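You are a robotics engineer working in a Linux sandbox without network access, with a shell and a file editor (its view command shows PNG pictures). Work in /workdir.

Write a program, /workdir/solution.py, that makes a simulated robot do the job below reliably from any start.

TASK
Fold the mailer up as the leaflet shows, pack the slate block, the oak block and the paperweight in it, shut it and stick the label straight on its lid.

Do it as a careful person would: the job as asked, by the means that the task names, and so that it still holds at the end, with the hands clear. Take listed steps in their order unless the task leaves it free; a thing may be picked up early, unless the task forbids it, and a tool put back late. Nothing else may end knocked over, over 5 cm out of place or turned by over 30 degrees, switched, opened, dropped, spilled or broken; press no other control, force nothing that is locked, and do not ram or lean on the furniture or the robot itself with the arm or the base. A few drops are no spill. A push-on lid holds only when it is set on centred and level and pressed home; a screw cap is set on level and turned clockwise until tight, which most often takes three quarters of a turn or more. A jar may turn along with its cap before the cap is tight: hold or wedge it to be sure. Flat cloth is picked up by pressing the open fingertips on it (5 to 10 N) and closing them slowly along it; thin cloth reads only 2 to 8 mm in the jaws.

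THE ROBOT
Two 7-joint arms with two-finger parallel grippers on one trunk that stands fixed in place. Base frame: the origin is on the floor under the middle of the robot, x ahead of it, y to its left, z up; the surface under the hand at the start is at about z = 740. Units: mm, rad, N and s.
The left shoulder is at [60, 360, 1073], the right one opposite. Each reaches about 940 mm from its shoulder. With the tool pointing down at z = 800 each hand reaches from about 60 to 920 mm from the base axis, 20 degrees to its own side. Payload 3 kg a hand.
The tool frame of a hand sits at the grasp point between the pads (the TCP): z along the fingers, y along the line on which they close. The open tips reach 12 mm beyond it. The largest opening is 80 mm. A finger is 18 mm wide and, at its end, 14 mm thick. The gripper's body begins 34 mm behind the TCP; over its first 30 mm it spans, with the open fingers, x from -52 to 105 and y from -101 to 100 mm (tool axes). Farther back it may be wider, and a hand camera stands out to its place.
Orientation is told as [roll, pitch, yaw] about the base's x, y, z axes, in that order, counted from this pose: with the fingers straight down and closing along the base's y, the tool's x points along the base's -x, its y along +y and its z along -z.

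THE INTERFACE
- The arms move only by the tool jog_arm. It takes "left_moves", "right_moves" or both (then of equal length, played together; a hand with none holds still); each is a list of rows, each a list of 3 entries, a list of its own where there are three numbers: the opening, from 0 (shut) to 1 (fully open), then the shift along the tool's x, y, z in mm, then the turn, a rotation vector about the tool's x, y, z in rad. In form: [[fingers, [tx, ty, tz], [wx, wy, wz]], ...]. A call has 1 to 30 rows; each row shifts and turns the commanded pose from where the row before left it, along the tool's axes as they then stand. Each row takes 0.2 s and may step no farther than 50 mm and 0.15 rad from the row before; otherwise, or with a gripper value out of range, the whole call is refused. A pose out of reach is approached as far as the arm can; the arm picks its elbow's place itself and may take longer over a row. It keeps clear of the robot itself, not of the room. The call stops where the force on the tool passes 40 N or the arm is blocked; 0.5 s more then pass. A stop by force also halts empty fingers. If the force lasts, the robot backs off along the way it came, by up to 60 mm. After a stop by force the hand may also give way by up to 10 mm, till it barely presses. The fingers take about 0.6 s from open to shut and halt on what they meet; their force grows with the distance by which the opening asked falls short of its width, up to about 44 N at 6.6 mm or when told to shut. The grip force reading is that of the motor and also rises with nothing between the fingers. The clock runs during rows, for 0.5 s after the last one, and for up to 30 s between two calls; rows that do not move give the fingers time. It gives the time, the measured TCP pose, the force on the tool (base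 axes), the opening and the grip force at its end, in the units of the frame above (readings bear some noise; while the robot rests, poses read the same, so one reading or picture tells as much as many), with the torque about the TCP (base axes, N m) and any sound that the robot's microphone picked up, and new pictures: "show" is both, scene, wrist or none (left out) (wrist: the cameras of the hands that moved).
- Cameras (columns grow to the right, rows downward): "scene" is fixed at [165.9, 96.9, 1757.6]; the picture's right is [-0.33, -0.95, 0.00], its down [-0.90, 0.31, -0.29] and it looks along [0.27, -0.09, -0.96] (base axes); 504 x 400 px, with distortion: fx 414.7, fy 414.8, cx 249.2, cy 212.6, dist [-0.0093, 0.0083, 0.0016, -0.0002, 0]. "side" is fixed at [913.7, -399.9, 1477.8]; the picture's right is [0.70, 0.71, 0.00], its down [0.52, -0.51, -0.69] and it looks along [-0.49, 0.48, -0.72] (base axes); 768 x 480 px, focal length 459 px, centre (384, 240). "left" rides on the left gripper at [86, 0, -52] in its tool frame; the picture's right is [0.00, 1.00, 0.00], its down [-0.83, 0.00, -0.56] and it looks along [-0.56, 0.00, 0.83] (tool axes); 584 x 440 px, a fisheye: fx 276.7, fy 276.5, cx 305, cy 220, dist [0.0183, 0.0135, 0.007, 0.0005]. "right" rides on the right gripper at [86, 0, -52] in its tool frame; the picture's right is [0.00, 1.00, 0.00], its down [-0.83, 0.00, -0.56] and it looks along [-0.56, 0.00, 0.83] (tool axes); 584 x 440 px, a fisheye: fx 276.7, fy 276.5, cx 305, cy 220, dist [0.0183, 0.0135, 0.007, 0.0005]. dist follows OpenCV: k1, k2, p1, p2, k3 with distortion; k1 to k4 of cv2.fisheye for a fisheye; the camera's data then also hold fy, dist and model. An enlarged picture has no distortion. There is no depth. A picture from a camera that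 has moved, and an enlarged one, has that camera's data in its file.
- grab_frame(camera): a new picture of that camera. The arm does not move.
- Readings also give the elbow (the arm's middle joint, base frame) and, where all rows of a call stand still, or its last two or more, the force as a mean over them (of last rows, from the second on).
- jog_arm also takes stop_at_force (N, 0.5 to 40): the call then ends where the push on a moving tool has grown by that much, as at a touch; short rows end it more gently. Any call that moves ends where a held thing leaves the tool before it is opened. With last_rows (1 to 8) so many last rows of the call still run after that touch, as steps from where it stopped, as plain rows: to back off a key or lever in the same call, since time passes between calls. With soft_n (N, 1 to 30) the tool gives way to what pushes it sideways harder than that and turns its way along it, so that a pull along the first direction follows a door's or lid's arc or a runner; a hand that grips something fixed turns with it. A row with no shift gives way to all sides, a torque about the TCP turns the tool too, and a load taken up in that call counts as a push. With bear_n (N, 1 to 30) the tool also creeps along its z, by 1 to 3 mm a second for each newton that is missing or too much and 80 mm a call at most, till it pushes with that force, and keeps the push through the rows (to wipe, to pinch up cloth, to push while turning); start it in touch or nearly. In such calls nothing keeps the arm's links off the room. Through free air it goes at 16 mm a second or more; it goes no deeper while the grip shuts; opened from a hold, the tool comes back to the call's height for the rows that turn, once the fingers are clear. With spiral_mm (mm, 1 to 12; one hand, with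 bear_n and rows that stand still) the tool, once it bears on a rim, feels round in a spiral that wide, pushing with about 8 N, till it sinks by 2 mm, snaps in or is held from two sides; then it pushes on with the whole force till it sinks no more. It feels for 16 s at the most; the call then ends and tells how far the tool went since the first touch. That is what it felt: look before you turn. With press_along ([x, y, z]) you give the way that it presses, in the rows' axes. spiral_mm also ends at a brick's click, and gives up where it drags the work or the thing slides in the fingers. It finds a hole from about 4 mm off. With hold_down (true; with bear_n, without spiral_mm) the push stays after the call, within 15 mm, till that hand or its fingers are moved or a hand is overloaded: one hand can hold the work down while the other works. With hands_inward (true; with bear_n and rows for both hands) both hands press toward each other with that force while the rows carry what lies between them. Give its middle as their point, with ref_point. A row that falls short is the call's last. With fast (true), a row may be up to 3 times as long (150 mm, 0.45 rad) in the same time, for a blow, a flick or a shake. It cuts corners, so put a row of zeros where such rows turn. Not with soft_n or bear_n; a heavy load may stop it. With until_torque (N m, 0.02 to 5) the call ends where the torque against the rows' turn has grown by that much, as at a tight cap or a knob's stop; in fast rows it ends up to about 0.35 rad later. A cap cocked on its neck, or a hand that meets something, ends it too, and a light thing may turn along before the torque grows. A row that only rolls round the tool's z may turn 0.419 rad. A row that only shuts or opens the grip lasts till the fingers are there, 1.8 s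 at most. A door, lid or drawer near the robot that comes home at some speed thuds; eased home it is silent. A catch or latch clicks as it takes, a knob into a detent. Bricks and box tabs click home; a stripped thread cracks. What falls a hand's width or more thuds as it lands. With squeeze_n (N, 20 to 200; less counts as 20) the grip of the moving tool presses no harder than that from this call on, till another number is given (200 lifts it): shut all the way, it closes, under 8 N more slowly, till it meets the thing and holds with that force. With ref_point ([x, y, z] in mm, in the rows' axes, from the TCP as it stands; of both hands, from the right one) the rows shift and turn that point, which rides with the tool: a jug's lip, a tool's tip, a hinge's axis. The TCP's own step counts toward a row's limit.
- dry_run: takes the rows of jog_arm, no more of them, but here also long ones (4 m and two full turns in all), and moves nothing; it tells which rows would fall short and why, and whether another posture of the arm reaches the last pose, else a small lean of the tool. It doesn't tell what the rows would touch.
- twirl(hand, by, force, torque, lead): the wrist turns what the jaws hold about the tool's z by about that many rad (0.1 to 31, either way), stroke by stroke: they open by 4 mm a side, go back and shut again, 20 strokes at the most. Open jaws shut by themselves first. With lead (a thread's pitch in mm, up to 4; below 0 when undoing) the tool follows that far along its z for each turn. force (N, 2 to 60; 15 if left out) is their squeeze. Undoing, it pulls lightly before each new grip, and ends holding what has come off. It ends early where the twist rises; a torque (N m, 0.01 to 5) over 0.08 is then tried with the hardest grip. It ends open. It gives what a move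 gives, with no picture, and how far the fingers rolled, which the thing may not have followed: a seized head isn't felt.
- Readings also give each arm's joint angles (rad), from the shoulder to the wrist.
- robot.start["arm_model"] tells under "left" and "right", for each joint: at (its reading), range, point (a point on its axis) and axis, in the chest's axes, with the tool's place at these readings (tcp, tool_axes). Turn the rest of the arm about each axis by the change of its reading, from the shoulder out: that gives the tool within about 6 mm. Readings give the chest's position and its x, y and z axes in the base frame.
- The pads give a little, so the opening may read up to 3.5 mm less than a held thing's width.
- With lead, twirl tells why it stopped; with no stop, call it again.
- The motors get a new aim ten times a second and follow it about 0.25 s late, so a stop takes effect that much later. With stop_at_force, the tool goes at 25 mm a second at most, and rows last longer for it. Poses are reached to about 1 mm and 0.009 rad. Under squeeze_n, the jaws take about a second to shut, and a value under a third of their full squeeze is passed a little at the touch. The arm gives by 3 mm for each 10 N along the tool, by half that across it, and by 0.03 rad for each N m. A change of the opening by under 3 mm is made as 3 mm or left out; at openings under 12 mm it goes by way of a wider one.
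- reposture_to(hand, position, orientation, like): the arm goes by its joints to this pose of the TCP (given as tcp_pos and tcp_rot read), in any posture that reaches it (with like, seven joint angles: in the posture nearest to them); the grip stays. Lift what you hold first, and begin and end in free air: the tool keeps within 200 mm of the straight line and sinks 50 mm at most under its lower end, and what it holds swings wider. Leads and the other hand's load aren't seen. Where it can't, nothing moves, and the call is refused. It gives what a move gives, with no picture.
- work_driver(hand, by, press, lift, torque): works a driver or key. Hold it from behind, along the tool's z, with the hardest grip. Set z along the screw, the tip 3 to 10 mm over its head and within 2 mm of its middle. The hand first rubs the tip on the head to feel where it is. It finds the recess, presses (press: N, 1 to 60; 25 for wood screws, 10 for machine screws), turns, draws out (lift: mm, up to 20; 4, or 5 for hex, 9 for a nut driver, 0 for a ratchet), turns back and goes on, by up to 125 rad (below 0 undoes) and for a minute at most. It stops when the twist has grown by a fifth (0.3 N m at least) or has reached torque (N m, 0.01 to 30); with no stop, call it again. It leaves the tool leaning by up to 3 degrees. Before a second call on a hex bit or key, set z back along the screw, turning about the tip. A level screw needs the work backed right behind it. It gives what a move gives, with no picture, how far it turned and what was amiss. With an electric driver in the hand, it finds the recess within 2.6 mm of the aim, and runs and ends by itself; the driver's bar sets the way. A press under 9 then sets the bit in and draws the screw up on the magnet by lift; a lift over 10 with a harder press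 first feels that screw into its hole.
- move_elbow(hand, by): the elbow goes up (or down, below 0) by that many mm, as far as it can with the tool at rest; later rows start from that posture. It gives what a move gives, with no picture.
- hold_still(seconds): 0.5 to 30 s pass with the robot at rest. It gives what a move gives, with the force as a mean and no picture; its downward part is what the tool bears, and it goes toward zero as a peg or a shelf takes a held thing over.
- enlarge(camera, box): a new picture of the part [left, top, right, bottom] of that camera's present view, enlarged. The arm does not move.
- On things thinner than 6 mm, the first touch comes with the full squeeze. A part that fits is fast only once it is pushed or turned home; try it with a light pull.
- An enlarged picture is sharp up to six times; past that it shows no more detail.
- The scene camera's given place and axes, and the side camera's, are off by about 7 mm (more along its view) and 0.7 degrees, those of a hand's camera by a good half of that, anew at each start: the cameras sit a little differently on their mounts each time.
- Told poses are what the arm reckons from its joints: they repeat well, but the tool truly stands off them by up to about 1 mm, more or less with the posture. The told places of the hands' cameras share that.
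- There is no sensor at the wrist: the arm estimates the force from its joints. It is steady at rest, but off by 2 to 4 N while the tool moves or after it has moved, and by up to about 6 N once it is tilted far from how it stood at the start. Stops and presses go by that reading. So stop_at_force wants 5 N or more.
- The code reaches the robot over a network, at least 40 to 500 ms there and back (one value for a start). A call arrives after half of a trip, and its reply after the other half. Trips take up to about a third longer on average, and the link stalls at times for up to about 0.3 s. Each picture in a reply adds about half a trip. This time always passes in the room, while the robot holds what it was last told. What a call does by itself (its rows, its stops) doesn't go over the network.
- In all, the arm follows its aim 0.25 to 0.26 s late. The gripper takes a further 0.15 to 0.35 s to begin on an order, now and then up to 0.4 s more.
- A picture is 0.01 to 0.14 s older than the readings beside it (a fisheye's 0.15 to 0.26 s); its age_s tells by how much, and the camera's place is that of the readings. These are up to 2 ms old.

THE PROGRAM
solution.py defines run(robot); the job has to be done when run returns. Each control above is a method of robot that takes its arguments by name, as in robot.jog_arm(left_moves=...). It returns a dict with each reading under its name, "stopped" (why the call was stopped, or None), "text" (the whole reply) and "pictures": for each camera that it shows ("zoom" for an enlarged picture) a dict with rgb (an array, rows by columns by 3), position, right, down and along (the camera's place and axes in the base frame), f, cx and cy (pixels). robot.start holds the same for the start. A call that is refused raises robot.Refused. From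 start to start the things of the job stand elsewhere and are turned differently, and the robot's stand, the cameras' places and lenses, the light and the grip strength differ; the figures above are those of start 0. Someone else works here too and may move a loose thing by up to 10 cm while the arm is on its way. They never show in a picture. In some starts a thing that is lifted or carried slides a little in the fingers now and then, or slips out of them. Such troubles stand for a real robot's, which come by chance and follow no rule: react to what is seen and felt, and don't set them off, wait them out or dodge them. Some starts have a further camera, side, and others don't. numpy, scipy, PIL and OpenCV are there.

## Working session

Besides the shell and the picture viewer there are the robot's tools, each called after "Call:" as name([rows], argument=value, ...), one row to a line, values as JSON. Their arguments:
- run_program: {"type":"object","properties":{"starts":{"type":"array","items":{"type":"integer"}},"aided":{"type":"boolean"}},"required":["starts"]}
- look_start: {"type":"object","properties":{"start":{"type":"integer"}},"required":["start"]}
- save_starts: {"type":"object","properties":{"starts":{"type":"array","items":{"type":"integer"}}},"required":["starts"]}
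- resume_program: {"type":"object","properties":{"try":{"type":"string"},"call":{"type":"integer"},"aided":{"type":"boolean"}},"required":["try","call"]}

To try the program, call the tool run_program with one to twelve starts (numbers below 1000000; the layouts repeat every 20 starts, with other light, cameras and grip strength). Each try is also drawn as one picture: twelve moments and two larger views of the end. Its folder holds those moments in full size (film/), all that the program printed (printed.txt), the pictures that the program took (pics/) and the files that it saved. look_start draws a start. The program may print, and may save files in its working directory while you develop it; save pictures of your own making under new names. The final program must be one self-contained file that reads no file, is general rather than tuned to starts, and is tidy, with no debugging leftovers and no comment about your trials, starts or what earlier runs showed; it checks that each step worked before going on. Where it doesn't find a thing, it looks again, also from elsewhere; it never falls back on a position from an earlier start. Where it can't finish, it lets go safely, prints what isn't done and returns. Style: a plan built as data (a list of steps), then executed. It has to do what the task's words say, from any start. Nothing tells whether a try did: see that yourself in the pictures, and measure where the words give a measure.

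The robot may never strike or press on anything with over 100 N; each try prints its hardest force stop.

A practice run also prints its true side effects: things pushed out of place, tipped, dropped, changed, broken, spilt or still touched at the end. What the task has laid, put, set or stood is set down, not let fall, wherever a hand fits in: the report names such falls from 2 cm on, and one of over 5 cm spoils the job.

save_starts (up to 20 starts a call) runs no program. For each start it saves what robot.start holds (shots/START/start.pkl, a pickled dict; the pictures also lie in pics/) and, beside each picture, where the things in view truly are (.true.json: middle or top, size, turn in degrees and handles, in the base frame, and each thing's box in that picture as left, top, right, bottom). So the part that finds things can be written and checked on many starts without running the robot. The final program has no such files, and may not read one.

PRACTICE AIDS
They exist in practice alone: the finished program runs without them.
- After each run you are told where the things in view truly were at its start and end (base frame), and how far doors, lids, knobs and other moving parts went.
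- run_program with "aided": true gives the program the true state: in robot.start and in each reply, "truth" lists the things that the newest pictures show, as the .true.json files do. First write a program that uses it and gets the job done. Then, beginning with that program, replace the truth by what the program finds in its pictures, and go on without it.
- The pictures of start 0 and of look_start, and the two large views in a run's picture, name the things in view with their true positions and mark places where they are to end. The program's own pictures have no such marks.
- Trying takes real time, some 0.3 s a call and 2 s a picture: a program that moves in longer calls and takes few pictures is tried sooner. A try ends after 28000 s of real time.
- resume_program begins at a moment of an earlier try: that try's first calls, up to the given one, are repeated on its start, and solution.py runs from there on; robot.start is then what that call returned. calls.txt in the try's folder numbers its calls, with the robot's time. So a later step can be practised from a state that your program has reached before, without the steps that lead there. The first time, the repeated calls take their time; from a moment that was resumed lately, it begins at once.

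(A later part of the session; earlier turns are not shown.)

```bash
cd /workdir && wc -l src/* && cat dev.sh final.sh && cat tmp/v4.py && cat src/35_eyes.py
```

```text
   267 src/10_geo.py
   136 src/15_model.py
   146 src/20_steps.py
    71 src/25_arms.py
   250 src/30_vision.py
   249 src/35_eyes.py
   359 src/40_folds.py
   109 src/45_pack.py
   250 src/50_plan.py
   151 src/60_job.py
  1988 total
#!/bin/bash
cd /workdir; cat src/[1-6]*.py tmp/dev4.py tmp/model.py "$@" > solution.py
#!/bin/bash
cd /workdir; cat src/[1-6]*.py > solution.py
exec(open('/workdir/tmp/vt.py').read())
class E(Eyes):
    def views(s,c): return mkviews(s.l,s.errors,c)
for r in RUNS:
    L=rec.looks(r); e=E(None,None); e.errors,w=pickle.load(open(f'/workdir/tmp/cal_{r}.pkl','rb')); out=[]
    _rf=rigid_fit; S=[]
    for i,l in enumerate(L):
        e.l=l
        if not all(p['file'] for p in l['pics'].values()): continue
        if l['tag']=='glance':
            T=tplace(l,l['name']); h=list(l['pics'])[0]; p=e.block_under(h,l['name'],Place(T.x+4,T.y-3,T.yaw+4))
            out.append(f"{l['name'][0]}{p.x-T.x:.1f},{p.y-T.y:.1f},{T.turn_to(p):.0f}" if p else f"{l['name'][0]}NONE{i}")
        if l['tag']=='label' or l['tag']=='held' and L[i-1]['tag']=='label':
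            T=tplace(L[3],'label'); h=l.get('hand') or list(l['pics'])[0]; p=e.label_under(h,w.feeder)
            out.append(f"{l['tag']}{p.x-T.x:.1f},{p.y-T.y:.1f},{T.turn_to(p):.1f} {LABEL.sureness(e.views([h]),state_of(p)):.2f}" if p else f"{l['tag']}NONE")
    print(r,' | '.join(out))
# ================================================================ finding the things

def table_edge(views, xs, ys, axis):
    """Where, along x or y, the dark gap beside the table gives way to its top."""
    steps = []
    for view in views:
        pale = np.moveaxis(view.where_free(np.clip(view.pallor, -.55, -.15), level_grid(xs, ys, 0)), axis, 0)
        steps.append(pale[4:] - pale[:-4])
    steps = np.hstack(steps)
    seen = np.isfinite(steps).sum(1)
    strength = np.nansum(steps, 1) / np.maximum(seen, .5 * seen.max())
    return (xs, ys)[axis][2 + np.argmax(np.convolve(strength, (1, 2, 1), 'same'))]


def find_leaflet(views, edge):
    """By its two rows of five green drawings, with white paper above and below each."""
    marks = np.array([(x, 0, z + beside) for beside in (0, -52, 62) for x in range(-160, 161, 80) for z in (58, 190)])
    grid = level_grid(np.arange(edge + 400, edge + 760, 8.), np.arange(-200, 400, 10.), 0).reshape(-1, 3)
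    maps = [cv2.GaussianBlur(np.clip(view.greenness, -.15, .3), (0, 0), view.focal[0] / 120) for view in views]
    results = []
    for yaw in range(-120, -59, 3):
        points = grid[:, None] + marks @ Place(0, 0, yaw, lean=LEAFLET_LEAN).axes.T
        green = np.array([view.where_free(image, points) for view, image in zip(views, maps)]).reshape(len(views), -1, 3, 10)
        scores = np.nansum(green[:, :, 0] - green[:, :, 1:].max(2), (0, 2))
        results.append((scores.max(), Place(*grid[scores.argmax(), :2], yaw, lean=LEAFLET_LEAN)))
    return best_of(results)[1]


def blobs(views, world, clue, z, size, count):
    """The middles of the clearest patches of about that size on the table."""
    grid = level_grid(np.arange(world.edge - 60, world.leaflet.x + 100, 5.), world.bench + np.arange(10, TABLE_WIDTH, 5.), z)
    maps = np.array([view.where_free(view.clues[clue].likely, grid) for view in views])
    likely, middles = np.float32(np.nansum(maps, 0) / (np.isfinite(maps).sum(0) + .3)), []
    inner, outer = (cv2.blur(likely, (side // 5,) * 2, borderType=cv2.BORDER_CONSTANT) for side in (size, 3 * size))
    score = inner - .7 * outer
    while len(middles) < count and score.max() > .1:
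        distance = np.linalg.norm(grid - grid.reshape(-1, 3)[score.argmax()], axis=2)
        middles.append(np.average(grid[distance < size], 0, likely[distance < size]))
        score[distance < 1.1 * size] = 0
    return middles


def turned_about(spot, yaws, middle=(0, 0, 0)):
    """Places, turned in these ways, that put the `middle` of a thing on the spot."""
    return [Place(*(spot - rot(Z, yaw) @ middle)[:2], yaw) for yaw in yaws]


def rigid_fit(shape, match, views, places, step):
    """How sure it is that the shape lies near one of these places, and just where."""
    state = climb(match, max(map(state_of, places), key=match), {0: step, 1: step, 2: 10})[1]
    state = shape.fit(views, state, state, vec(5, 5, 10), (step, 3))
    return shape.sureness(views, state), Place(*state)


def block_near(views, name, places):
    shape = BLOCK_SHAPES[name]
    fits = [rigid_fit(shape, shape.matcher(views), views, places, 6)]
    if name != 'slate block':
        fits.append(rigid_fit(shape, shape.matcher(views), views, [Place(fits[0][1].x, fits[0][1].y, fits[0][1].yaw + 90)], 6))
    return best_of(fits)


def speckle(views, place):
    """How strong the pattern on a block's top is: the paperweight has a white one, the oak block hardly any."""
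    top = place.points([(x, y, 17) for x in range(-16, 17, 2) for y in range(-12, 13, 2)])
    seen = sorted([(view.pixel_size(place.origin), view.where_free(view.pattern, top).mean()) for view in views])
    return np.mean([strength for _, strength in seen if np.isfinite(strength)][:2] or 0)


def find_blocks(views, world, hints):
    """The places of those blocks that are seen on the table, near the places hinted at for each or elsewhere."""
    def is_new(sureness, place):
        return (sureness > SURE and place.y > world.bench + 10 and not world.is_in_mailer(place)
                and all(place.distance(other) > 30 for other in found.values()))

    found = {}
    for name, places in hints.items():
        unmoved = [(BLOCK_SHAPES[name].sureness(views, state_of(place)) + .15, place) for place in places]
        sureness, place = best_of([*unmoved, block_near(views, name, places)])
        if is_new(sureness, place) and min(map(place.distance, places)) < 25:
            found[name] = place
    for name in [name for name in reversed(hints) if name not in found]:
        spots = blobs(views, world, BLOCK_SHAPES[name].clue, 10, 40, 5)
        fits = [fit for fit in (block_near(views, name, turned_about(spot, range(0, 180, 20))) for spot in spots) if is_new(*fit)]
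        if fits:
            found[name] = best_of([(sureness + 2 * (name == 'paperweight') * speckle(views, place), place) for sureness, place in fits])[1]
    return {name: found[name] for name in hints if name in found}


def find_feeder(views, world):
    """It is nearly square, so it is the label that tells which way it faces."""
    body, label = FEEDER.matcher(views), LABEL.matcher(views)
    places = [place for spot in blobs(views, world, 'black', 45, 110, 2) for place in turned_about(spot, range(0, 360, 15), (0, 41, 0))]
    sureness, place = rigid_fit(FEEDER, lambda state: body(state) + 2 * label(state), views, places + [NOWHERE], 12)
    if sureness < SURE:
        raise Setback('the label feeder is not to be seen')
    return place


def search_mailer(views, world, turn):
    """Likely states anywhere on the table, with the folds of this world and turned from it by up to `turn`."""
    match, middle = MAILER.matcher(views), MAILER.points(state_of(BASE, world.angles)).mean(0) - TABLE * Z
    states = [state_of(place, world.angles) for spot in blobs(views, world, 'green', middle[2], 250, 1)
              for place in turned_about(spot, world.mailer.yaw + np.arange(-turn, turn, 15), middle)]
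    return sorted(states, key=match)[-6:]


def find_mailer(views, likely, other):
    """The mailer's state. Its folds stay as in the likely world unless the pictures clearly show otherwise."""
    def merit(state):
        return match(state) - np.interp(abs(state - expected)[3:], [0, 30, 130], [0, 450, 750]).sum()

    def placed(states):
        return best_of([climb(merit, state, {0: 12, 1: 12, 2: 5}) for state in states])[1]

    def refined(states, loose):
        state = placed(states)
        for _ in range(2):
            for index in 3 + np.flatnonzero(loose):
                angles = [state[index], expected[index], *range(0, 111, 10)]
                state = max([np.where(np.arange(len(state)) == index, angle, state) for angle in angles], key=merit)
            state = placed([state])
        state = MAILER.fit(views, state, state, np.r_[10, 10, 5, np.where(loose, 3, .5)])
        return MAILER.sureness(views, state), state

    match, expected = MAILER.matcher(views), state_of(likely.mailer, likely.angles)
    guesses = np.unique([state_of(a.mailer, b.angles) for a, b in product((likely, other), repeat=2)], axis=0)
    sureness, state = refined(guesses, [abs(likely.angles[hinge] - other.angles[hinge]) > 8 or hinge in ('back', 'lid', 'tuck')
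                                        and not likely.is_fast(hinge) for hinge in HINGES])
    if sureness < .8:
        anew = refined([state, *search_mailer(views, likely, 60), *search_mailer(views, other, 60)], [True] * len(HINGES))
        sureness, state = best_of([(sureness, state), (anew[0] - .1, anew[1])])
    if sureness < .55:
        raise Setback('the mailer is not to be seen standing on the table')
    angles = dict(zip(HINGES, state[3:]))
    for world, hinge in product((other, likely), HINGES):      # the last few degrees of a square fold hide within the outline
        if 80 < world.angles[hinge] < angles[hinge] + 14 and (hinge != 'back' or likely.latched):
            angles[hinge] = world.angles[hinge]
    return Place(*state[:3]), angles


def covered_floor(views, mailer):
    """How much of the floor is hidden by what lies on it (mm²)."""
    floor, view = mailer.points([(x, y, 19) for x in range(-78, 79, 2) for y in range(-36, 37, 2)]), next(v for v in views if v.camera == 'scene')
    return 4 * np.nansum(1 - view.where_free(view.clues['green'].likely, floor))


def label_on_lid(views, mailer):
    """The label's place, if it is seen on the lid."""
    places = [Place(*mailer.points((x, y, 0))[:2], mailer.yaw) for x in range(-45, 46, 15) for y in (-6, 6)]
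    sureness, place = rigid_fit(LID_LABEL, LID_LABEL.matcher(views), views, places, 3)
    return place if sureness > SURE and (abs(mailer.local(place.origin)[:2]) < (70, 30)).all() else None


def interpret(views, likely, other, strict):
    """The world that these pictures show. Unless `strict`, a block that was last handled may be hidden where it should be."""
    views = without(views, (LEAFLET, likely.leaflet))
    feeder = find_feeder(views, likely) if likely.feeder is NOWHERE else likely.feeder
    views = without(views, (FEEDER, feeder))
    hints = {name: [world.blocks[name] for world in (likely, other) if name in world.blocks] for name in BLOCKS}
    hints = {name: places for name, places in hints.items() if places}
    mailer, angles = find_mailer(without(views, *[(BLOCK_SHAPES[name], place) for name in hints for place in hints[name]]), likely, other)
    world = replace(likely, feeder=feeder, mailer=mailer, angles=angles, filled=covered_floor(views, mailer))
    world.blocks = find_blocks(views, world, hints)
    for name, places in hints.items():
        if name in world.blocks or len(places) == 1 and world.filled > likely.filled + 400:
            continue
        if places[0] is NOWHERE or strict and likely.blocks.get(name) is not other.blocks.get(name):
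            raise Setback(f'the {name} is not to be seen')
        if name in likely.blocks:
            world.blocks[name] = places[0]
    if likely.label or other.label:
        world.label = label_on_lid(views, mailer)
    return world


SURE, NOWHERE = .5, Place(-2000, 0, 0)


class Eyes:
    """Takes pictures, and tells from them how things stand."""

    def __init__(self, arms, linkages):
        self.arms, self.linkages = arms, linkages
        self.errors = {camera: np.zeros(6) for camera in CAMERAS}

    def views(self, cameras=CAMERAS):
        balls, views = {hand: self.linkages[hand].balls(joints[None])[0] for hand, joints in self.arms.joints().items()}, []
        for camera in cameras:
            self.arms.call('grab_frame', camera=camera)
            views.append(View(camera, self.arms.last['pictures'][camera], np.vstack([balls[hand] for hand in HANDS if hand != camera]),
                              self.arms.width(camera) if camera in HANDS else 0, self.errors[camera]))
        return views

    def bare_table(self, views):
        """A world of the table, the leaflet and the flat blank."""
        steep = [view for view in views if view.camera != 'left']
        edge = table_edge(steep, np.arange(130, 560, 5.), np.arange(-240, 500, 10.), 0)
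        bench = table_edge(steep, np.arange(edge + 30, edge + 450, 10.), np.arange(-430, -170, 5.), 1)
        world = World(BASE, dict.fromkeys(HINGES, 0.), {}, NOWHERE, edge, bench, find_leaflet(views, edge))
        views = without(views, (LEAFLET, world.leaflet))
        match, states = MAILER.matcher(views), search_mailer(views, world, 180)
        if not states:
            raise Setback('the mailer is not to be seen')
        return replace(world, mailer=Place(*best_of([climb(match, state, {0: 30, 1: 30, 2: 8}) for state in states])[1][:3]))

    def calibrate(self, views, world):
        """Finds how the cameras truly sit from their pictures of the flat blank."""
        blank, state = without(views, (LEAFLET, world.leaflet)), state_of(world.mailer, world.angles)
        state = MAILER.fit(blank, state, state, np.r_[50, 50, 20, np.full(len(HINGES), .1)], (20, 12, 6, 3), self.errors)
        for view in views:
            view.correct(self.errors[view.camera])
        return replace(world, mailer=Place(*state[:3]))

    def survey(self, job):
        """Looks from several sides, and again if the blank was moved meanwhile."""
        for _ in range(3):
            views = self.views()
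            world = self.bare_table(views)
            for roll in (-75, 75, 0):
                job.go_to_lookouts(world, roll)
                views += self.views(HANDS if roll else CAMERAS)
            world = self.calibrate(views, self.bare_table(views[-3:]))
            if MAILER.sureness(views[:3], state_of(world.mailer, world.angles)) > .75:
                break
        world = replace(world, blocks=dict.fromkeys(BLOCKS, NOWHERE))
        return self.look(job, world, world, views)

    def look(self, job, likely, other, views=None):
        """The world as it is now, which may be like either of these. Looks from other sides for what it misses."""
        views = views or self.views()
        for roll in (-75, 75):
            try:
                return interpret(views, likely, other, strict=True)
            except Setback:
                job.go_to_lookouts(likely, roll)
                views = self.views() + views
        return interpret(views, likely, other, strict=False)

    def block_under(self, hand, name, place):
        sureness, seen = block_near(self.views([hand]), name, [place])
        return Place(seen.x, seen.y, place.yaw + place.turn_to(seen, 180)) if sureness > SURE else None

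    def label_under(self, hand, place):
        """The place of the label, if it is on the feeder."""
        views = self.views([hand])
        body, label = FEEDER.matcher(views), LABEL.matcher(views)
        sureness, seen = rigid_fit(LABEL, lambda state: body(state) + 2 * label(state), views, [place], 5)
        return seen if sureness > .35 else None
```

```bash
cd /workdir && cat src/30_vision.py
```

```text
# ================================================================ pictures

CAMERAS = ('scene', *HANDS)


def ramp(values, low, high):
    return np.clip((values - low) / (high - low), 0, 1)


def closed(image, size):
    """The image with its dips filled where they are narrower than `size` pixels."""
    return cv2.morphologyEx(image, cv2.MORPH_CLOSE, np.ones((2 * round(size / 2) + 1,) * 2, np.uint8))


class View:
    """A picture, its camera, and which of its pixels are free of the robot."""

    def __init__(self, camera, picture, balls, opening, error):
        self.camera, self.rgb = camera, np.float32(picture['rgb'])
        self.told = vec(*picture['position']), np.array([picture[axis] for axis in ('right', 'down', 'along')]).T
        self.focal, self.centre = vec(picture['f'], picture.get('fy', picture['f'])), vec(picture['cx'], picture['cy'])
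        self.fisheye = 'fish' in str(picture.get('model'))
        self.dist = np.zeros(5) if picture.get('dist') is None else vec(*picture['dist'])
        self.correct(error)
        self.free = np.ones(self.rgb.shape[:2], np.uint8)
        if camera in HANDS:
            down, right = np.indices(self.free.shape) - self.centre[::-1, None, None]
            self.free[(down > 165) | (down > 66) & (abs(right) > 1.1 * opening) | (np.hypot(down, right) > 290)] = 0
        for ball, pixel in zip(balls, self.project(balls[:, :3])):
            ray = ball[:3] - self.position
            if ray @ self.axes[:, 2] > 40:
                depth = .8 * np.linalg.norm(ray) if self.fisheye else ray @ self.axes[:, 2]
                cv2.circle(self.free, tuple(map(int, pixel)), int(self.focal[0] * (ball[3] + 16) / depth), 0, -1)
        self.find_clues()

    def correct(self, error):
        """`error` is the camera's shift (mm) and turn (degrees) from its told place, in its own axes."""
        position, axes = self.told
        self.position, self.axes = position + axes @ error[:3], axes @ Rotation.from_rotvec(error[3:], degrees=True).as_matrix()

    def project(self, points):
        """The pixels of these points; far outside the picture for those that lie behind the camera."""
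        local = (np.asarray(points) - self.position) @ self.axes
        plane, k = local[..., :2] / np.maximum(local[..., 2:], 1e-3), self.dist
        squared = (plane ** 2).sum(-1, keepdims=True) + 1e-12
        if self.fisheye:
            angle = np.arctan(np.sqrt(squared))
            plane = plane * angle * np.polyval([*k[::-1], 1], angle ** 2) / np.sqrt(squared)
        else:
            tangential, near = vec(k[3], k[2]), np.minimum(squared, 1.2)
            plane = plane * (np.polyval([k[4], k[1], k[0], 1], near) + 2 * np.clip(plane @ tangential, -1, 1)[..., None]) + near * tangential
        return np.clip(plane * self.focal + self.centre, -2000, 2000)

    def pixel_size(self, points):
        return np.linalg.norm(points - self.position, axis=-1) / self.focal[0]

    def sample(self, image, points, outside=0.):
        return at_pixels(image, self.project(points), outside)

    def where_free(self, image, points):
        """The image's values at these points, and NaN where they are hidden."""
        return self.sample(np.where(self.free.reshape(self.free.shape + (1,) * (image.ndim - 2)), image, np.nan), points, np.nan)

    def table_white(self):
        """The colour of the brighter part of the table's middle or, where that is out of sight, of the picture."""
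        colours = self.where_free(self.rgb, level_grid(np.arange(460, 760, 8.), np.arange(-240, 520, 8.), 0)).reshape(-1, 3)
        colours = colours[np.isfinite(colours[:, 0])]
        if len(colours) < 400:
            colours = self.rgb[self.free > 0]
        return np.median(colours[colours[:, 0] >= np.percentile(colours[:, 0], 55)], 0)

    def find_clues(self):
        """Scales the colours so that the table is white, and works out the signs of the things."""
        linear = (self.rgb + 8) / np.float32(self.table_white() + 8)
        red, green, blue = cv2.split(linear)
        grey, size = linear.mean(2), 1.3 * (self.position[2] - TABLE) / self.focal[0]
        self.greenness, warmth = np.log(green / np.maximum(red, blue)), np.log(red / blue)
        is_green, is_warm, shade = ramp(self.greenness, .06, .2), ramp(closed(warmth, 8 / size), .25, .5), -np.log(grey)
        lit = np.log(closed(cv2.blur(grey, (5, 5)), 85 / size))
        self.pattern, self.pallor = closed(warmth, 14 / size) - warmth, np.where(is_green < .3, np.log(blue), np.nan)
        self.clues = {'green': Clue(is_green, green - np.maximum(red, blue), .03),
                      'warm': Clue(is_warm * (1 - is_green), closed(red - blue, 8 / size), .08),
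                      'dark': Clue(ramp(closed((shade + lit) * (1 - is_green), 8 / size), .22, .5) * (1 - is_warm),
                                   closed(-grey, 8 / size), .08),
                      'black': Clue(ramp(shade, .45, .8) * (1 - is_green), -grey, .08),
                      'white': Clue(1 - ramp(shade, .3, .6), closed(grey, 5 / size), .1)}


# For each pixel: how likely it shows a thing, a value that falls across the thing's outline, and the least fall that counts.
Clue = namedtuple('Clue', 'likely value least')


def at_pixels(image, pixels, outside=0.):
    grid = np.float32(pixels if pixels.ndim == 3 else pixels[None])
    values = cv2.remap(np.float32(image), grid, None, cv2.INTER_LINEAR, borderValue=(outside,) * 3)
    return values if pixels.ndim == 3 else values[0]


# ================================================================ fitting shapes to pictures

class Shape:
    """Flat faces on parts that are hinged to each other. Its state is x, y, yaw and the angle of each hinge."""

    def __init__(self, clue, faces, hinges=(), spacing=10):
        """faces: (part, corners anticlockwise as seen from outside); hinges: (parent part, pivot, axis) for the parts after the first."""
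        outlines = [along_outline(corners, spacing) for _, corners in faces]
        counts = np.array([len(outline) for outline in outlines])
        self.clue, self.hinges, self.local = clue, hinges, np.vstack(outlines)
        self.part, self.face = np.repeat([part for part, _ in faces], counts), np.repeat(np.arange(len(faces)), counts)
        self.faces = np.split(np.arange(counts.sum()), np.cumsum(counts)[:-1])
        self.next = np.concatenate([np.roll(indices, -1) for indices in self.faces])
        self.axes = np.array([Z] + [axis for _, _, axis in hinges])

    def points(self, state):
        turns = Rotation.from_rotvec(self.axes * state[2:, None], degrees=True).as_matrix()
        R, t = [turns[0]], [vec(*state[:2], TABLE)]
        for (parent, pivot, _), turn in zip(self.hinges, turns[1:]):
            R.append(R[parent] @ turn)
            t.append(t[parent] + R[parent] @ pivot - R[-1] @ pivot)
        return np.einsum('nij,nj->ni', np.array(R)[self.part], self.local) + np.array(t)[self.part]

    def draw(self, view, points):
        """The silhouette, the pixels of the points, and which of them are on faces turned to the camera."""
        pixels, mask = view.project(points), np.zeros_like(view.free)
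        after = pixels[self.next]
        facing = np.bincount(self.face, pixels[:, 1] * after[:, 0] - pixels[:, 0] * after[:, 1]) > 0
        for face in np.flatnonzero(facing):
            cv2.fillPoly(mask, [np.int32(8 * pixels[self.faces[face]])], 1, shift=3)
        return mask, pixels, facing[self.face]

    def matcher(self, views):
        """A function of the state: by how much area (mm²) the silhouettes cover the thing rather than anything else."""
        weights = [(2 * view.clues[self.clue].likely - 1) * view.free for view in views]

        def match(state):
            points, area = self.points(state), 0.
            for view, weight in zip(views, weights):
                mask = self.draw(view, points)[0]
                area += cv2.mean(weight, mask)[0] * cv2.countNonZero(mask) * view.pixel_size(vec(*state[:2], TABLE)) ** 2
            return area
        return match

    def sureness(self, views, state):
        """The share of the silhouette that shows the thing, times the share of its outline that lies on edges, in the two best views."""
        shares = []
        for view in views:
            mask, (found, _, _, tested) = self.draw(view, self.points(state))[0] * view.free, self.edges(view, state, 2)
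            shares.append(cv2.mean(view.clues[self.clue].likely, mask)[0] * len(found) / (tested + 4))
        return np.mean(sorted(shares)[-2:])

    def edges(self, view, state, reach):
        """Looks across the silhouette, up to `reach` mm: for which points an edge is found, at which pixels,
        its normals, and how many points were in sight."""
        points, clue = self.points(state), view.clues[self.clue]
        mask, pixels, facing = self.draw(view, points)
        middle, along = (pixels + pixels[self.next]) / 2, pixels[self.next] - pixels
        length = np.linalg.norm(along, axis=1, keepdims=True) + 1e-9
        normal = along[:, ::-1] * (-1, 1) / length
        span = max(2., reach / view.pixel_size(vec(*state[:2], TABLE)))
        steps = np.arange(-span - 1.5, span + 1.6, .5)
        across = middle[:, None] + normal[:, None] * steps[:, None]
        covered = at_pixels(mask, across)
        found = np.flatnonzero(facing & (length[:, 0] > 1.5) & (at_pixels(view.free, across).min(1) > .99)
                               & (covered[:, (steps > 2) & (steps < 6)].max(1) < .5) & (covered[:, (steps < -1) & (steps > -3)].min(1) > .5))
        if not len(found):
            return found, middle[found], normal[found], 0
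        profile = sum(at_pixels(clue.value, across[found] + shift * along[found, None]) for shift in (-.33, 0, .33)) / 3
        falls, places = profile[:, :-6] - profile[:, 6:], steps[3:-3]
        peak = np.argmax(falls * (1 - .5 * (places / span) ** 2), 1)
        near = np.maximum(falls - falls[np.arange(len(found)), peak, None] / 2, 0) * (abs(places - places[peak, None]) < 2.1)
        offset, sharp = near @ places / (near.sum(1) + 1e-9), falls[np.arange(len(found)), peak] > clue.least
        return found[sharp], (middle[found] + normal[found] * offset[:, None])[sharp], normal[found[sharp]], len(found)

    def fit(self, views, state, expected, spread, reaches=(9, 5, 3), cameras=None):
        """The state whose outline lies best on the edges in the pictures, with `spread` as the doubt about the expected one.
        `cameras` holds the cameras' errors if those are to be fitted too."""
        def misses(unknowns):
            points = self.points(unknowns[:len(state)])
            middles, out = (points + points[self.next]) / 2, [(unknowns - prior) / doubt]
            for view, (found, pixels, normals, _) in zip(views, edges):
                if cameras:
                    cameras[view.camera] = unknowns[len(state):].reshape(-1, 6)[CAMERAS.index(view.camera)]
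                    view.correct(cameras[view.camera])
                miss = ((view.project(middles[found]) - pixels) * normals).sum(1)
                out.append(np.sign(miss) * np.sqrt(np.log1p(miss ** 2)) / 1.2)
            return np.concatenate(out)

        unknowns, prior, doubt = state, expected, spread
        if cameras:
            unknowns, prior = np.concatenate([state, *[cameras[camera] for camera in CAMERAS]]), np.r_[expected, np.zeros(18)]
            doubt = np.r_[spread, np.repeat([6, .6, 3, .3, 3, .3], 3)]
        for reach in reaches:
            edges = [self.edges(view, unknowns[:len(state)], reach) for view in views]
            unknowns = unknowns + least_squares(lambda change: misses(unknowns + change), 0 * unknowns, x_scale='jac', max_nfev=8, ftol=1e-3).x
            misses(unknowns)
        return unknowns[:len(state)]


def without(views, *things):
    """These views with the things, each a shape and its place, blotted out."""
    views = [copy(view) for view in views]
    for view, (shape, place) in product(views, things):
        view.free = view.free * (cv2.dilate(shape.draw(view, shape.points(state_of(place)))[0], np.ones((7, 7), np.uint8)) == 0)
    return views


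def climb(match, state, steps):
    """Tries steps {index: size} up and down, then shorter ones, for as long as the match gets better."""
    best = match(state)
    for share in (1, .35, .12):
        for _ in range(8):
            before = best
            for (index, size), sign in product(steps.items(), (1, -1)):
                other = state + sign * share * size * (np.arange(len(state)) == index)
                value = match(other)
                if value > best:
                    state, best = other, value
            if best == before:
                break
    return best, state


def best_of(results):
    return max(results, key=lambda result: result[0])


def box_shape(clue, lower, upper):
    foot = rectangle(*np.subtract(upper, lower)[:2]) + np.add(lower, upper)[:2] / 2
    sides = [[(*a, lower[2]), (*b, lower[2]), (*b, upper[2]), (*a, upper[2])] for a, b in zip(foot, np.roll(foot, -1, 0))]
    return Shape(clue, [(0, corners) for corners in [[(*corner, upper[2]) for corner in foot], *sides]], spacing=8)


def mailer_shape():
    names, faces = list(PANELS), []
    for part, (_, _, _, outline) in enumerate(PANELS.values()):
        corners = outline if cv2.contourArea(np.float32(outline), True) > 0 else outline[::-1]
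        faces += [(part, [(*corner, BOARD) for corner in corners]), (part, [(*corner, 0) for corner in corners[::-1]])]
    return Shape('green', faces, [(names.index(parent), vec(*point, BOARD / 2), axis) for parent, point, axis, _ in list(PANELS.values())[1:]])


def state_of(place, angles=None):
    return vec(place.x, place.y, place.yaw, *[angles[name] for name in HINGES if angles])


HINGES = list(PANELS)[1:]
MAILER = mailer_shape()
BLOCK_SHAPES = {name: box_shape('dark' if name == 'slate block' else 'warm', *block_box(name, None)[1:]) for name in BLOCKS}
FEEDER = box_shape('black', (-60, -18, 0), (60, 100, FEEDER_TOP))
LABEL, LID_LABEL = (Shape('white', [(0, np.c_[rectangle(LABEL_WIDTH, LABEL_LENGTH), np.full(4, z)])], spacing=6) for z in (FEEDER_TOP, 69))
LEAFLET = Shape('green', [(0, [rot(X, -LEAFLET_LEAN) @ (x, 0, z) for x, z in rectangle(420, 310) + (0, 150)])], spacing=30)
```

```bash
cd /workdir && cat src/10_geo.py src/20_steps.py
```

```text
from collections import Counter, namedtuple
from copy import copy
from dataclasses import dataclass, replace
from functools import partial
from itertools import product

import cv2
import numpy as np
from scipy.optimize import least_squares
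from scipy.spatial import cKDTree
from scipy.spatial.transform import Rotation

X, Y, Z = np.eye(3)
HANDS = ('left', 'right')
TABLE = 740.
FULL = 80.                      # the jaws' largest opening
DOWN = np.diag([-1., 1., -1.])  # the tool's axes at zero roll, pitch and yaw


class Setback(Exception):
    """A step did not do what it was meant to do."""


# ================================================================ geometry
# Lengths are in mm and angles in degrees. A pose is (position, tool axes, opening of the jaws).

def vec(*v):
    return np.array(v, float)


def unit(v):
    return np.asarray(v, float) / np.linalg.norm(v)


def cross_matrix(v):
    return np.array([[0, -v[2], v[1]], [v[2], 0, -v[0]], [-v[1], v[0], 0]])


def rot(axis, degrees):
    K, angle = cross_matrix(unit(axis)), np.radians(degrees)
    return np.eye(3) + np.sin(angle) * K + (1 - np.cos(angle)) * K @ K


def wrapped(angle, period=360):
    return (angle + period / 2) % period - period / 2


def level_grid(xs, ys, z):
    return np.stack(np.broadcast_arrays(xs[:, None], ys[None], np.float64(TABLE + z)), -1)


def attitude(camera, lean=0., towards=0.):
    """Tool axes of a hand that points down with its camera at the bearing `camera`, and then has
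    its wrist leant by `lean` towards the bearing `towards` (counted from x to y)."""
    return rot(rot(Z, towards) @ Y, lean) @ rot(Z, camera + 180) @ DOWN


def shifted(pose, x=0., y=0., z=0.):
    return pose[0] + vec(x, y, z), pose[1], pose[2]


def backed(pose, distance):
    return pose[0] - distance * pose[1][:, 2], pose[1], pose[2]


def opened(pose, opening):
    return pose[0], pose[1], opening


def mirrored(pose):
    return pose[0] * (-1, 1, 1), np.diag([-1, 1, 1]) @ pose[1] @ np.diag([1, -1, 1]), pose[2]


class Place:
    """Where a thing stands on the table. With side = -1, poses in its frame are mirrored in x."""

    def __init__(self, x, y, yaw, side=1, lean=0):
        self.x, self.y, self.yaw, self.side = x, y, yaw, side
        self.origin, self.axes = vec(x, y, TABLE), rot(Z, yaw) @ rot(X, -lean) * (side, 1, 1)

    def seen_from(self, side):
        return Place(self.x, self.y, self.yaw, side)

    def points(self, local):
        return self.origin + np.asarray(local) @ self.axes.T

    def local(self, points):
        return (np.asarray(points) - self.origin) @ self.axes

    def pose(self, local):
        return self.points(local[0]), self.axes @ local[1] * (1, self.side, 1), local[2]

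    def local_pose(self, pose):
        return self.local(pose[0]), self.axes.T @ pose[1] * (1, self.side, 1), pose[2]

    def towards(self, other, share):
        return Place(self.x + share * (other.x - self.x), self.y + share * (other.y - self.y),
                     self.yaw + share * self.turn_to(other), self.side)

    def distance(self, other):
        return np.hypot(other.x - self.x, other.y - self.y)

    def turn_to(self, other, period=360):
        return wrapped(other.yaw - self.yaw, period)


BASE = Place(0, 0, 0)


# ---------------------------------------------------------------- the fingers

def finger_towards(R, direction):
    return 1 if R[:, 1] @ direction > 0 else -1


def support(R, points, push):
    """How far ahead, along `push`, the foremost of these points of the tool lies."""
    return (np.array(points, float) @ R.T @ push).max() * push


def tip_at(point, push, R, opening=0., finger=0):
    """The pose whose fingertip (+1 or -1; 0 for both) pushes on a face at `point`."""
    ys = (finger * opening / 2, finger * (opening / 2 + 14)) if finger else (-opening / 2 - 14, opening / 2 + 14)
    corners = np.array([(x, y, 12.) for x in (-8.7, 8.7) for y in ys])
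    middle = corners.mean(0)
    return point - support(R, corners - middle, push) - R @ middle, R, opening


# ---------------------------------------------------------------- the mailer
# Its frame: x along the long walls, y towards the lid, z up from the table.

BOARD = 3.
FRONT_EDGE, LID_EDGE, TUCK_EDGE, FLAP_EDGE = -118.3, 218., 280., 232.5


def make_panels():
    """name: (parent, a point on the crease, the crease's axis, the outline on the flat blank)"""
    def whole(*half):
        return list(half) + [(-x, y) for x, y in half[::-1]]

    panels = {
        'floor': (None, (0, 0), X, whole((93.3, -51.5), (93.3, 51.5))),
        'front': ('floor', (0, -51.5), -X, whole((90, -51.5), (90, -118.3), (11, -118.3), (9, -112.5), (4, -108.3))),
        'back': ('floor', (0, 51.5), X, whole((90, 51.5), (90, 118.3))),
        'lid': ('back', (0, 118.3), X, whole((82, 118.3), (82, 218))),
        'tuck': ('lid', (0, 218), X, whole((77.5, 218), (77.5, 260), (74, 270), (62, 279), (53, 280))),
    }
    ear = [(90, 54.7), (132.5, 54.7), (137.5, 59.5), (137.5, 100), (112, 115), (90, 115.5)]
    wing = [(82, 121), (96, 126), (108, 132), (119, 141), (130, 153), (140, 165.5), (140, 192), (82, 213)]
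    for s in (1, -1):
        for name, parent, crease, outline in (
                ('front ear', 'front', 90, [(x, -y) for x, y in ear]),
                ('back ear', 'back', 90, ear),
                ('outer', 'floor', 93.3, [(93.3, -53), (160.3, -53), (160.3, 53), (93.3, 53)]),
                ('rim', ('outer', s), 160.3, [(160.3, -50), (167.1, -50), (167.1, 50), (160.3, 50)]),
                ('inner', ('rim', s), 167.1, [(167.1, -48.5), (232.5, -45.3), (232.5, 45.3), (167.1, 48.5)]),
                ('wing', 'lid', 82, wing)):
            panels[name, s] = (parent, (s * crease, 0), -s * Y, [(s * x, y) for x, y in outline])
    return panels


PANELS = make_panels()


def panel_frame(name, angles):
    """(R, t) that takes points of the flat blank on this panel to where they are once folded."""
    parent, point, axis, _ = PANELS[name]
    if parent is None:
        return np.eye(3), np.zeros(3)
    R, t = panel_frame(parent, angles)
    if not angles.get(name):
        return R, t
    turn, pivot = rot(axis, angles[name]), vec(*point, BOARD / 2)
    return R @ turn, t + R @ (pivot - turn @ pivot)


def on_panel(name, angles, x, y, z=0.):
    R, t = panel_frame(name, angles)
    return t + R @ vec(x, y, z)


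def panel_normal(name, angles):
    return panel_frame(name, angles)[0][:, 2]


def along_outline(outline, spacing):
    corners = np.array(outline, float)
    return np.vstack([np.linspace(a, b, 1 + int(np.linalg.norm(b - a) / spacing), endpoint=False)
                      for a, b in zip(corners, np.roll(corners, -1, 0))])


def mailer_points(angles):
    """A coarse cloud of points on the mailer, in its own frame."""
    clouds = []
    for name, (_, _, _, outline) in PANELS.items():
        R, t = panel_frame(name, angles)
        flat = along_outline(outline, 35)
        flat = np.vstack([flat, (flat[::2] + flat.mean(0)) / 2])
        clouds.append(np.c_[flat, np.full(len(flat), BOARD / 2)] @ R.T + t)
    return np.vstack(clouds)


def mirrored_angles(angles, side):
    return {(name[0], name[1] * side) if isinstance(name, tuple) else name: angle for name, angle in angles.items()}


# ---------------------------------------------------------------- the other things

BLOCKS = {'slate block': (70, 34, 16), 'oak block': (56, 44, 16), 'paperweight': (52, 40, 18)}
LABEL_WIDTH, LABEL_LENGTH, FEEDER_TOP = 60., 85., 75.
TABLE_WIDTH, LEAFLET_LEAN = 895., 27.


def rectangle(length, width):
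    return np.array([(1, 1), (-1, 1), (-1, -1), (1, -1)]) * (length / 2, width / 2)


def block_box(name, place):
    length, width, height = BLOCKS[name]
    return place, (-length / 2, -width / 2, 0), (length / 2, width / 2, height)


@dataclass
class World:
    """What is known of the table and of the things on it."""
    mailer: Place
    angles: dict        # how far each panel is folded
    blocks: dict        # the places of those that are not yet packed
    feeder: Place       # of the label on it, whose free end points along -y
    edge: float         # x of the table's near edge
    bench: float        # y of the table's right edge, beside the bench
    leaflet: Place      # of the middle of its foot, in the plane of the leaning sheet
    latched: tuple = ()     # the ends at which a tab has clicked home
    filled: float = 0.      # how much of the mailer's floor is seen to be covered (mm²)
    label: Place = None     # once it lies on the lid
    pressed: bool = False   # whether the label has been pressed on

    def folded(self, angles):
        return replace(self, angles={**self.angles, **angles})

    def with_latched(self, end):
        square = {(panel, end): 90 for panel in ('front ear', 'back ear', 'outer', 'rim', 'inner')}
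        return replace(self.folded({**square, 'front': 89, 'back': 89}), latched=tuple({*self.latched, end}))

    def locked(self, end):
        return end in self.latched and self.angles['outer', end] > 75

    def is_fast(self, hinge):
        """Whether a locked side wall holds this hinge."""
        if isinstance(hinge, tuple):
            return hinge[0] != 'wing' and hinge[1] in self.latched
        return hinge in ('front', 'back') and bool(self.latched)

    def is_in_mailer(self, place):
        return len(self.latched) == 2 and (abs(self.mailer.local(place.origin)[:2]) < (90, 50)).all()

    def fixtures(self):
        """Boxes round the wall, the bench and what stands on it, the leaflet, the feeder and the camera's mast."""
        far = 2000
        return [(BASE, (-far, self.bench + TABLE_WIDTH, -far), (far, far, far)),
                (BASE, (self.edge - 20, -far, -far), (far, self.bench - 22, 125)),
                (BASE, (self.edge + 380, -far, 0), (far, self.bench - 30, 240)),
                (self.leaflet, (-235, -12, 0), (235, 200, 315)),
                (self.feeder, (-60, -18, 0), (60, 100, FEEDER_TOP)),
                (BASE, (-190, -20, -far), (-150, 20, far))]


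# ================================================================ the steps that plans are made of

Within = namedtuple('Within', 'place')              # the poses of the next steps are in this frame
Aloof = namedtuple('Aloof', 'place')                # the same, for steps in which the hands keep off the mailer
Reach = namedtuple('Reach', 'hand pose height')     # up to that height, across in a chosen posture, and down
Move = namedtuple('Move', 'paths speed options')    # {hand: poses} in step, at `speed` mm a row
Touch = namedtuple('Touch', 'hand pose')            # feels for the height of what lies under the pose
Press = namedtuple('Press', 'hand force')           # after a Touch, pushes with this force vector
Wait = namedtuple('Wait', 'seconds')
Call = namedtuple('Call', 'function')               # function(job) senses, corrects or raises Setback
PutBack = namedtuple('PutBack', 'hand steps')       # from here on, how this hand sets its load down after a setback


def move(hand, poses, speed, **options):
    return Move({hand: poses if isinstance(poses, list) else [poses]}, speed, options)


def raised_to(pose, height):
    return vec(*pose[0][:2], max(pose[0][2], TABLE + height)), pose[1], pose[2]


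def in_step(now, paths, length, angle):
    """Cuts the paths of one hand or both into rows: a list of {hand: pose}."""
    rows, now = [], {hand: now[hand] for hand in paths}
    for i in range(max(map(len, paths.values()))):
        goals = {hand: path[min(i, len(path) - 1)] for hand, path in paths.items()}
        twists = {hand: Rotation.from_matrix(now[hand][1].T @ goal[1]).as_rotvec() for hand, goal in goals.items()}
        count = max(max(np.linalg.norm(goals[hand][0] - now[hand][0]) / length, np.linalg.norm(twists[hand]) / angle)
                    for hand in goals)
        count = max(1, int(np.ceil(count - 1e-6)))
        for share in np.arange(1, count + 1) / count:
            rows.append({hand: (now[hand][0] + share * (goal[0] - now[hand][0]),
                                now[hand][1] @ Rotation.from_rotvec(share * twists[hand]).as_matrix(), goal[2])
                         for hand, goal in goals.items()})
        now = goals
    return rows


class Rehearsal:
    """Plays steps on the model of the arms. Chooses the posture in which each Reach arrives, and
    tells the least margin (mm) that is then kept to the room, the other arm and the joints' ends."""

    ENOUGH = 45.

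    def __init__(self, steps, aims):
        self.frames, self.legs = [dict(aims)], [[hand, None, 0] for hand in HANDS]
        self.aloof, place, now = set(), Within(BASE), dict(aims)
        for index, step in enumerate(steps):
            first = len(self.frames)
            if isinstance(step, (Within, Aloof)):
                place = step
            elif isinstance(step, Move):
                self.play(now, {hand: [place.place.pose(pose) for pose in path] for hand, path in step.paths.items()})
            elif isinstance(step, Touch):
                self.play(now, {step.hand: [place.place.pose(step.pose)]})
            elif isinstance(step, Reach):
                goal = place.place.pose(step.pose)
                self.play(now, {step.hand: [raised_to(now[step.hand], step.height)]})
                self.frames.append(dict(now))
                now[step.hand], first = raised_to(goal, step.height), len(self.frames)
                self.legs.append([step.hand, index, first])
                self.frames.append(dict(now))
                self.play(now, {step.hand: [goal]})
            if isinstance(place, Aloof):
                self.aloof |= {id(pose) for frame in self.frames[first:] for pose in frame.values()}
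        self.frames.append(dict(now))

    def play(self, now, paths):
        for row in in_step(now, paths, 50, .2):
            now.update(row)
            last = self.frames[-1]
            if any(np.linalg.norm(now[h][0] - last[h][0]) > 22 or abs(now[h][1] - last[h][1]).max() > .1 for h in row):
                self.frames.append(dict(now))

    def hand_balls(self):
        """Balls that cover all the room which the hands take up on their way, and which of them are to keep off the mailer."""
        poses = {id(pose): pose for hand, index, first in self.legs if index is not None for pose in self.poses_of(hand, first)}
        swept = []
        for p, R, opening in poses.values():
            balls = np.vstack([Linkage.SHOULDERS, Linkage.HAND])
            balls[-4:, 1] *= (opening / 2 + 7) / 47
            swept.append(np.c_[p + balls[:, :3] @ R.T, balls[:, 3]])
        return np.vstack(swept), np.repeat([key in self.aloof for key in poses], len(swept[0]))

    def poses_of(self, hand, first):
        end = min([start for h, _, start in self.legs if h == hand and start > first] + [len(self.frames)])
        return [frame[hand] for frame in self.frames[first:end]]

    @staticmethod
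    def own_margin(linkage, q, boxes, cloud, with_hand=False):
        balls = linkage.balls(q.reshape(-1, 7)).reshape(*q.shape[:-1], -1, 4)
        outer = balls[..., FOREARM.start:, :] if with_hand else balls[..., FOREARM, :]
        cramped = (q[..., 3] > 2.65) & (-linkage.handedness * q[..., 4] > 1.1)      # the controller then wants more room
        wrist = balls[..., FOREARM.stop - 5:, :]
        margins = [200 * linkage.slack(q), clearance(outer, boxes), cloud_clearance(outer, cloud),
                   (outer[..., 2] - outer[..., 3]).min(-1) - TABLE, gap(balls[..., UPPER_ARM, :], wrist) - 20,
                   np.where(cramped, gap(balls[..., PILLAR, :], wrist) - 90, np.inf)]
        return np.min(margins, (0, 1)), balls

    def try_leg(self, linkage, starts, poses, boxes, cloud):
        """The best few of these postures: their margins, and their joints and balls at each pose."""
        q, track, strain, last = starts, [], np.zeros(len(starts)), None
        for pose in poses:
            if pose is not last:
                after, miss = linkage.follow(q, *pose[:2])
                strain = np.maximum(strain, np.maximum(abs(after - q).max(1) / .7, miss / 25))
                q, last = after, pose
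                track.append(q)
        margins, balls = self.own_margin(linkage, np.array(track), boxes, cloud)
        agility = linkage.agility(np.vstack(track)).reshape(len(track), -1).min(0)
        margins = np.min([margins, 80 * (1 - strain), 300 * (agility - .07)], 0)
        times = np.cumsum([a is not b for a, b in zip(poses, [None] + poses)]) - 1
        best = np.argsort(abs(starts - linkage.rest)[:, :6].sum(1) - np.minimum(margins, self.ENOUGH))[:12]
        return margins[best], np.array(track)[times][:, best], balls[times][:, best]

    def choose(self, linkages, joints, boxes, cloud, at_least=-np.inf):
        """Returns the margin, and the posture for each Reach by its place in the list of steps."""
        options, balls = [], {hand: np.zeros((len(self.frames), HAND.start + len(Linkage.HAND), 4)) for hand in HANDS}
        for hand, index, first in self.legs:
            poses, linkage = self.poses_of(hand, first), linkages[hand]
            starts = joints[hand][None] if index is None else linkage.postures(*poses[0][:2], joints[hand])
            if not len(starts):
                return -999., None
            options.append(self.try_leg(linkage, starts, poses, boxes, cloud))
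            if index is not None and options[-1][0].max() < at_least:
                return options[-1][0].max(), None
            balls[hand][first:first + len(poses)] = options[-1][2][:, 0]
        for _ in range(2):
            least, postures, now = np.inf, {}, dict(joints)
            for (hand, index, first), (margins, track, swept) in zip(self.legs, options):
                other = balls[HANDS[hand == 'left']][first:first + len(track), None]
                margins, effort = np.minimum(margins, gap_between_arms(swept, other).min(0) - 15), 0
                if index is not None:
                    way = np.linspace(now[hand], track[0], 10)
                    free, passing = self.own_margin(linkages[hand], way[1:-1], boxes, cloud, with_hand=True)
                    astray, sink = linkages[hand].wander(way)
                    margins = np.min([margins, free, gap(passing, other[:1]).min(0) - 15, (300 - astray) / 2, 75 - sink], 0)
                    effort = abs(track[0] - now[hand]).sum(1) + abs(track[0] - linkages[hand].rest)[:, :6].sum(1)
                best = np.argmax(np.minimum(margins, self.ENOUGH) - effort)
                postures[index], now[hand] = track[0, best], track[-1, best]
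                balls[hand][first:first + len(track)] = swept[:, best]
                if index is not None or len(track) > 1 and abs(track[-1] - track[0]).max() > .3:
                    least = min(least, margins[best])
        return least, postures
```

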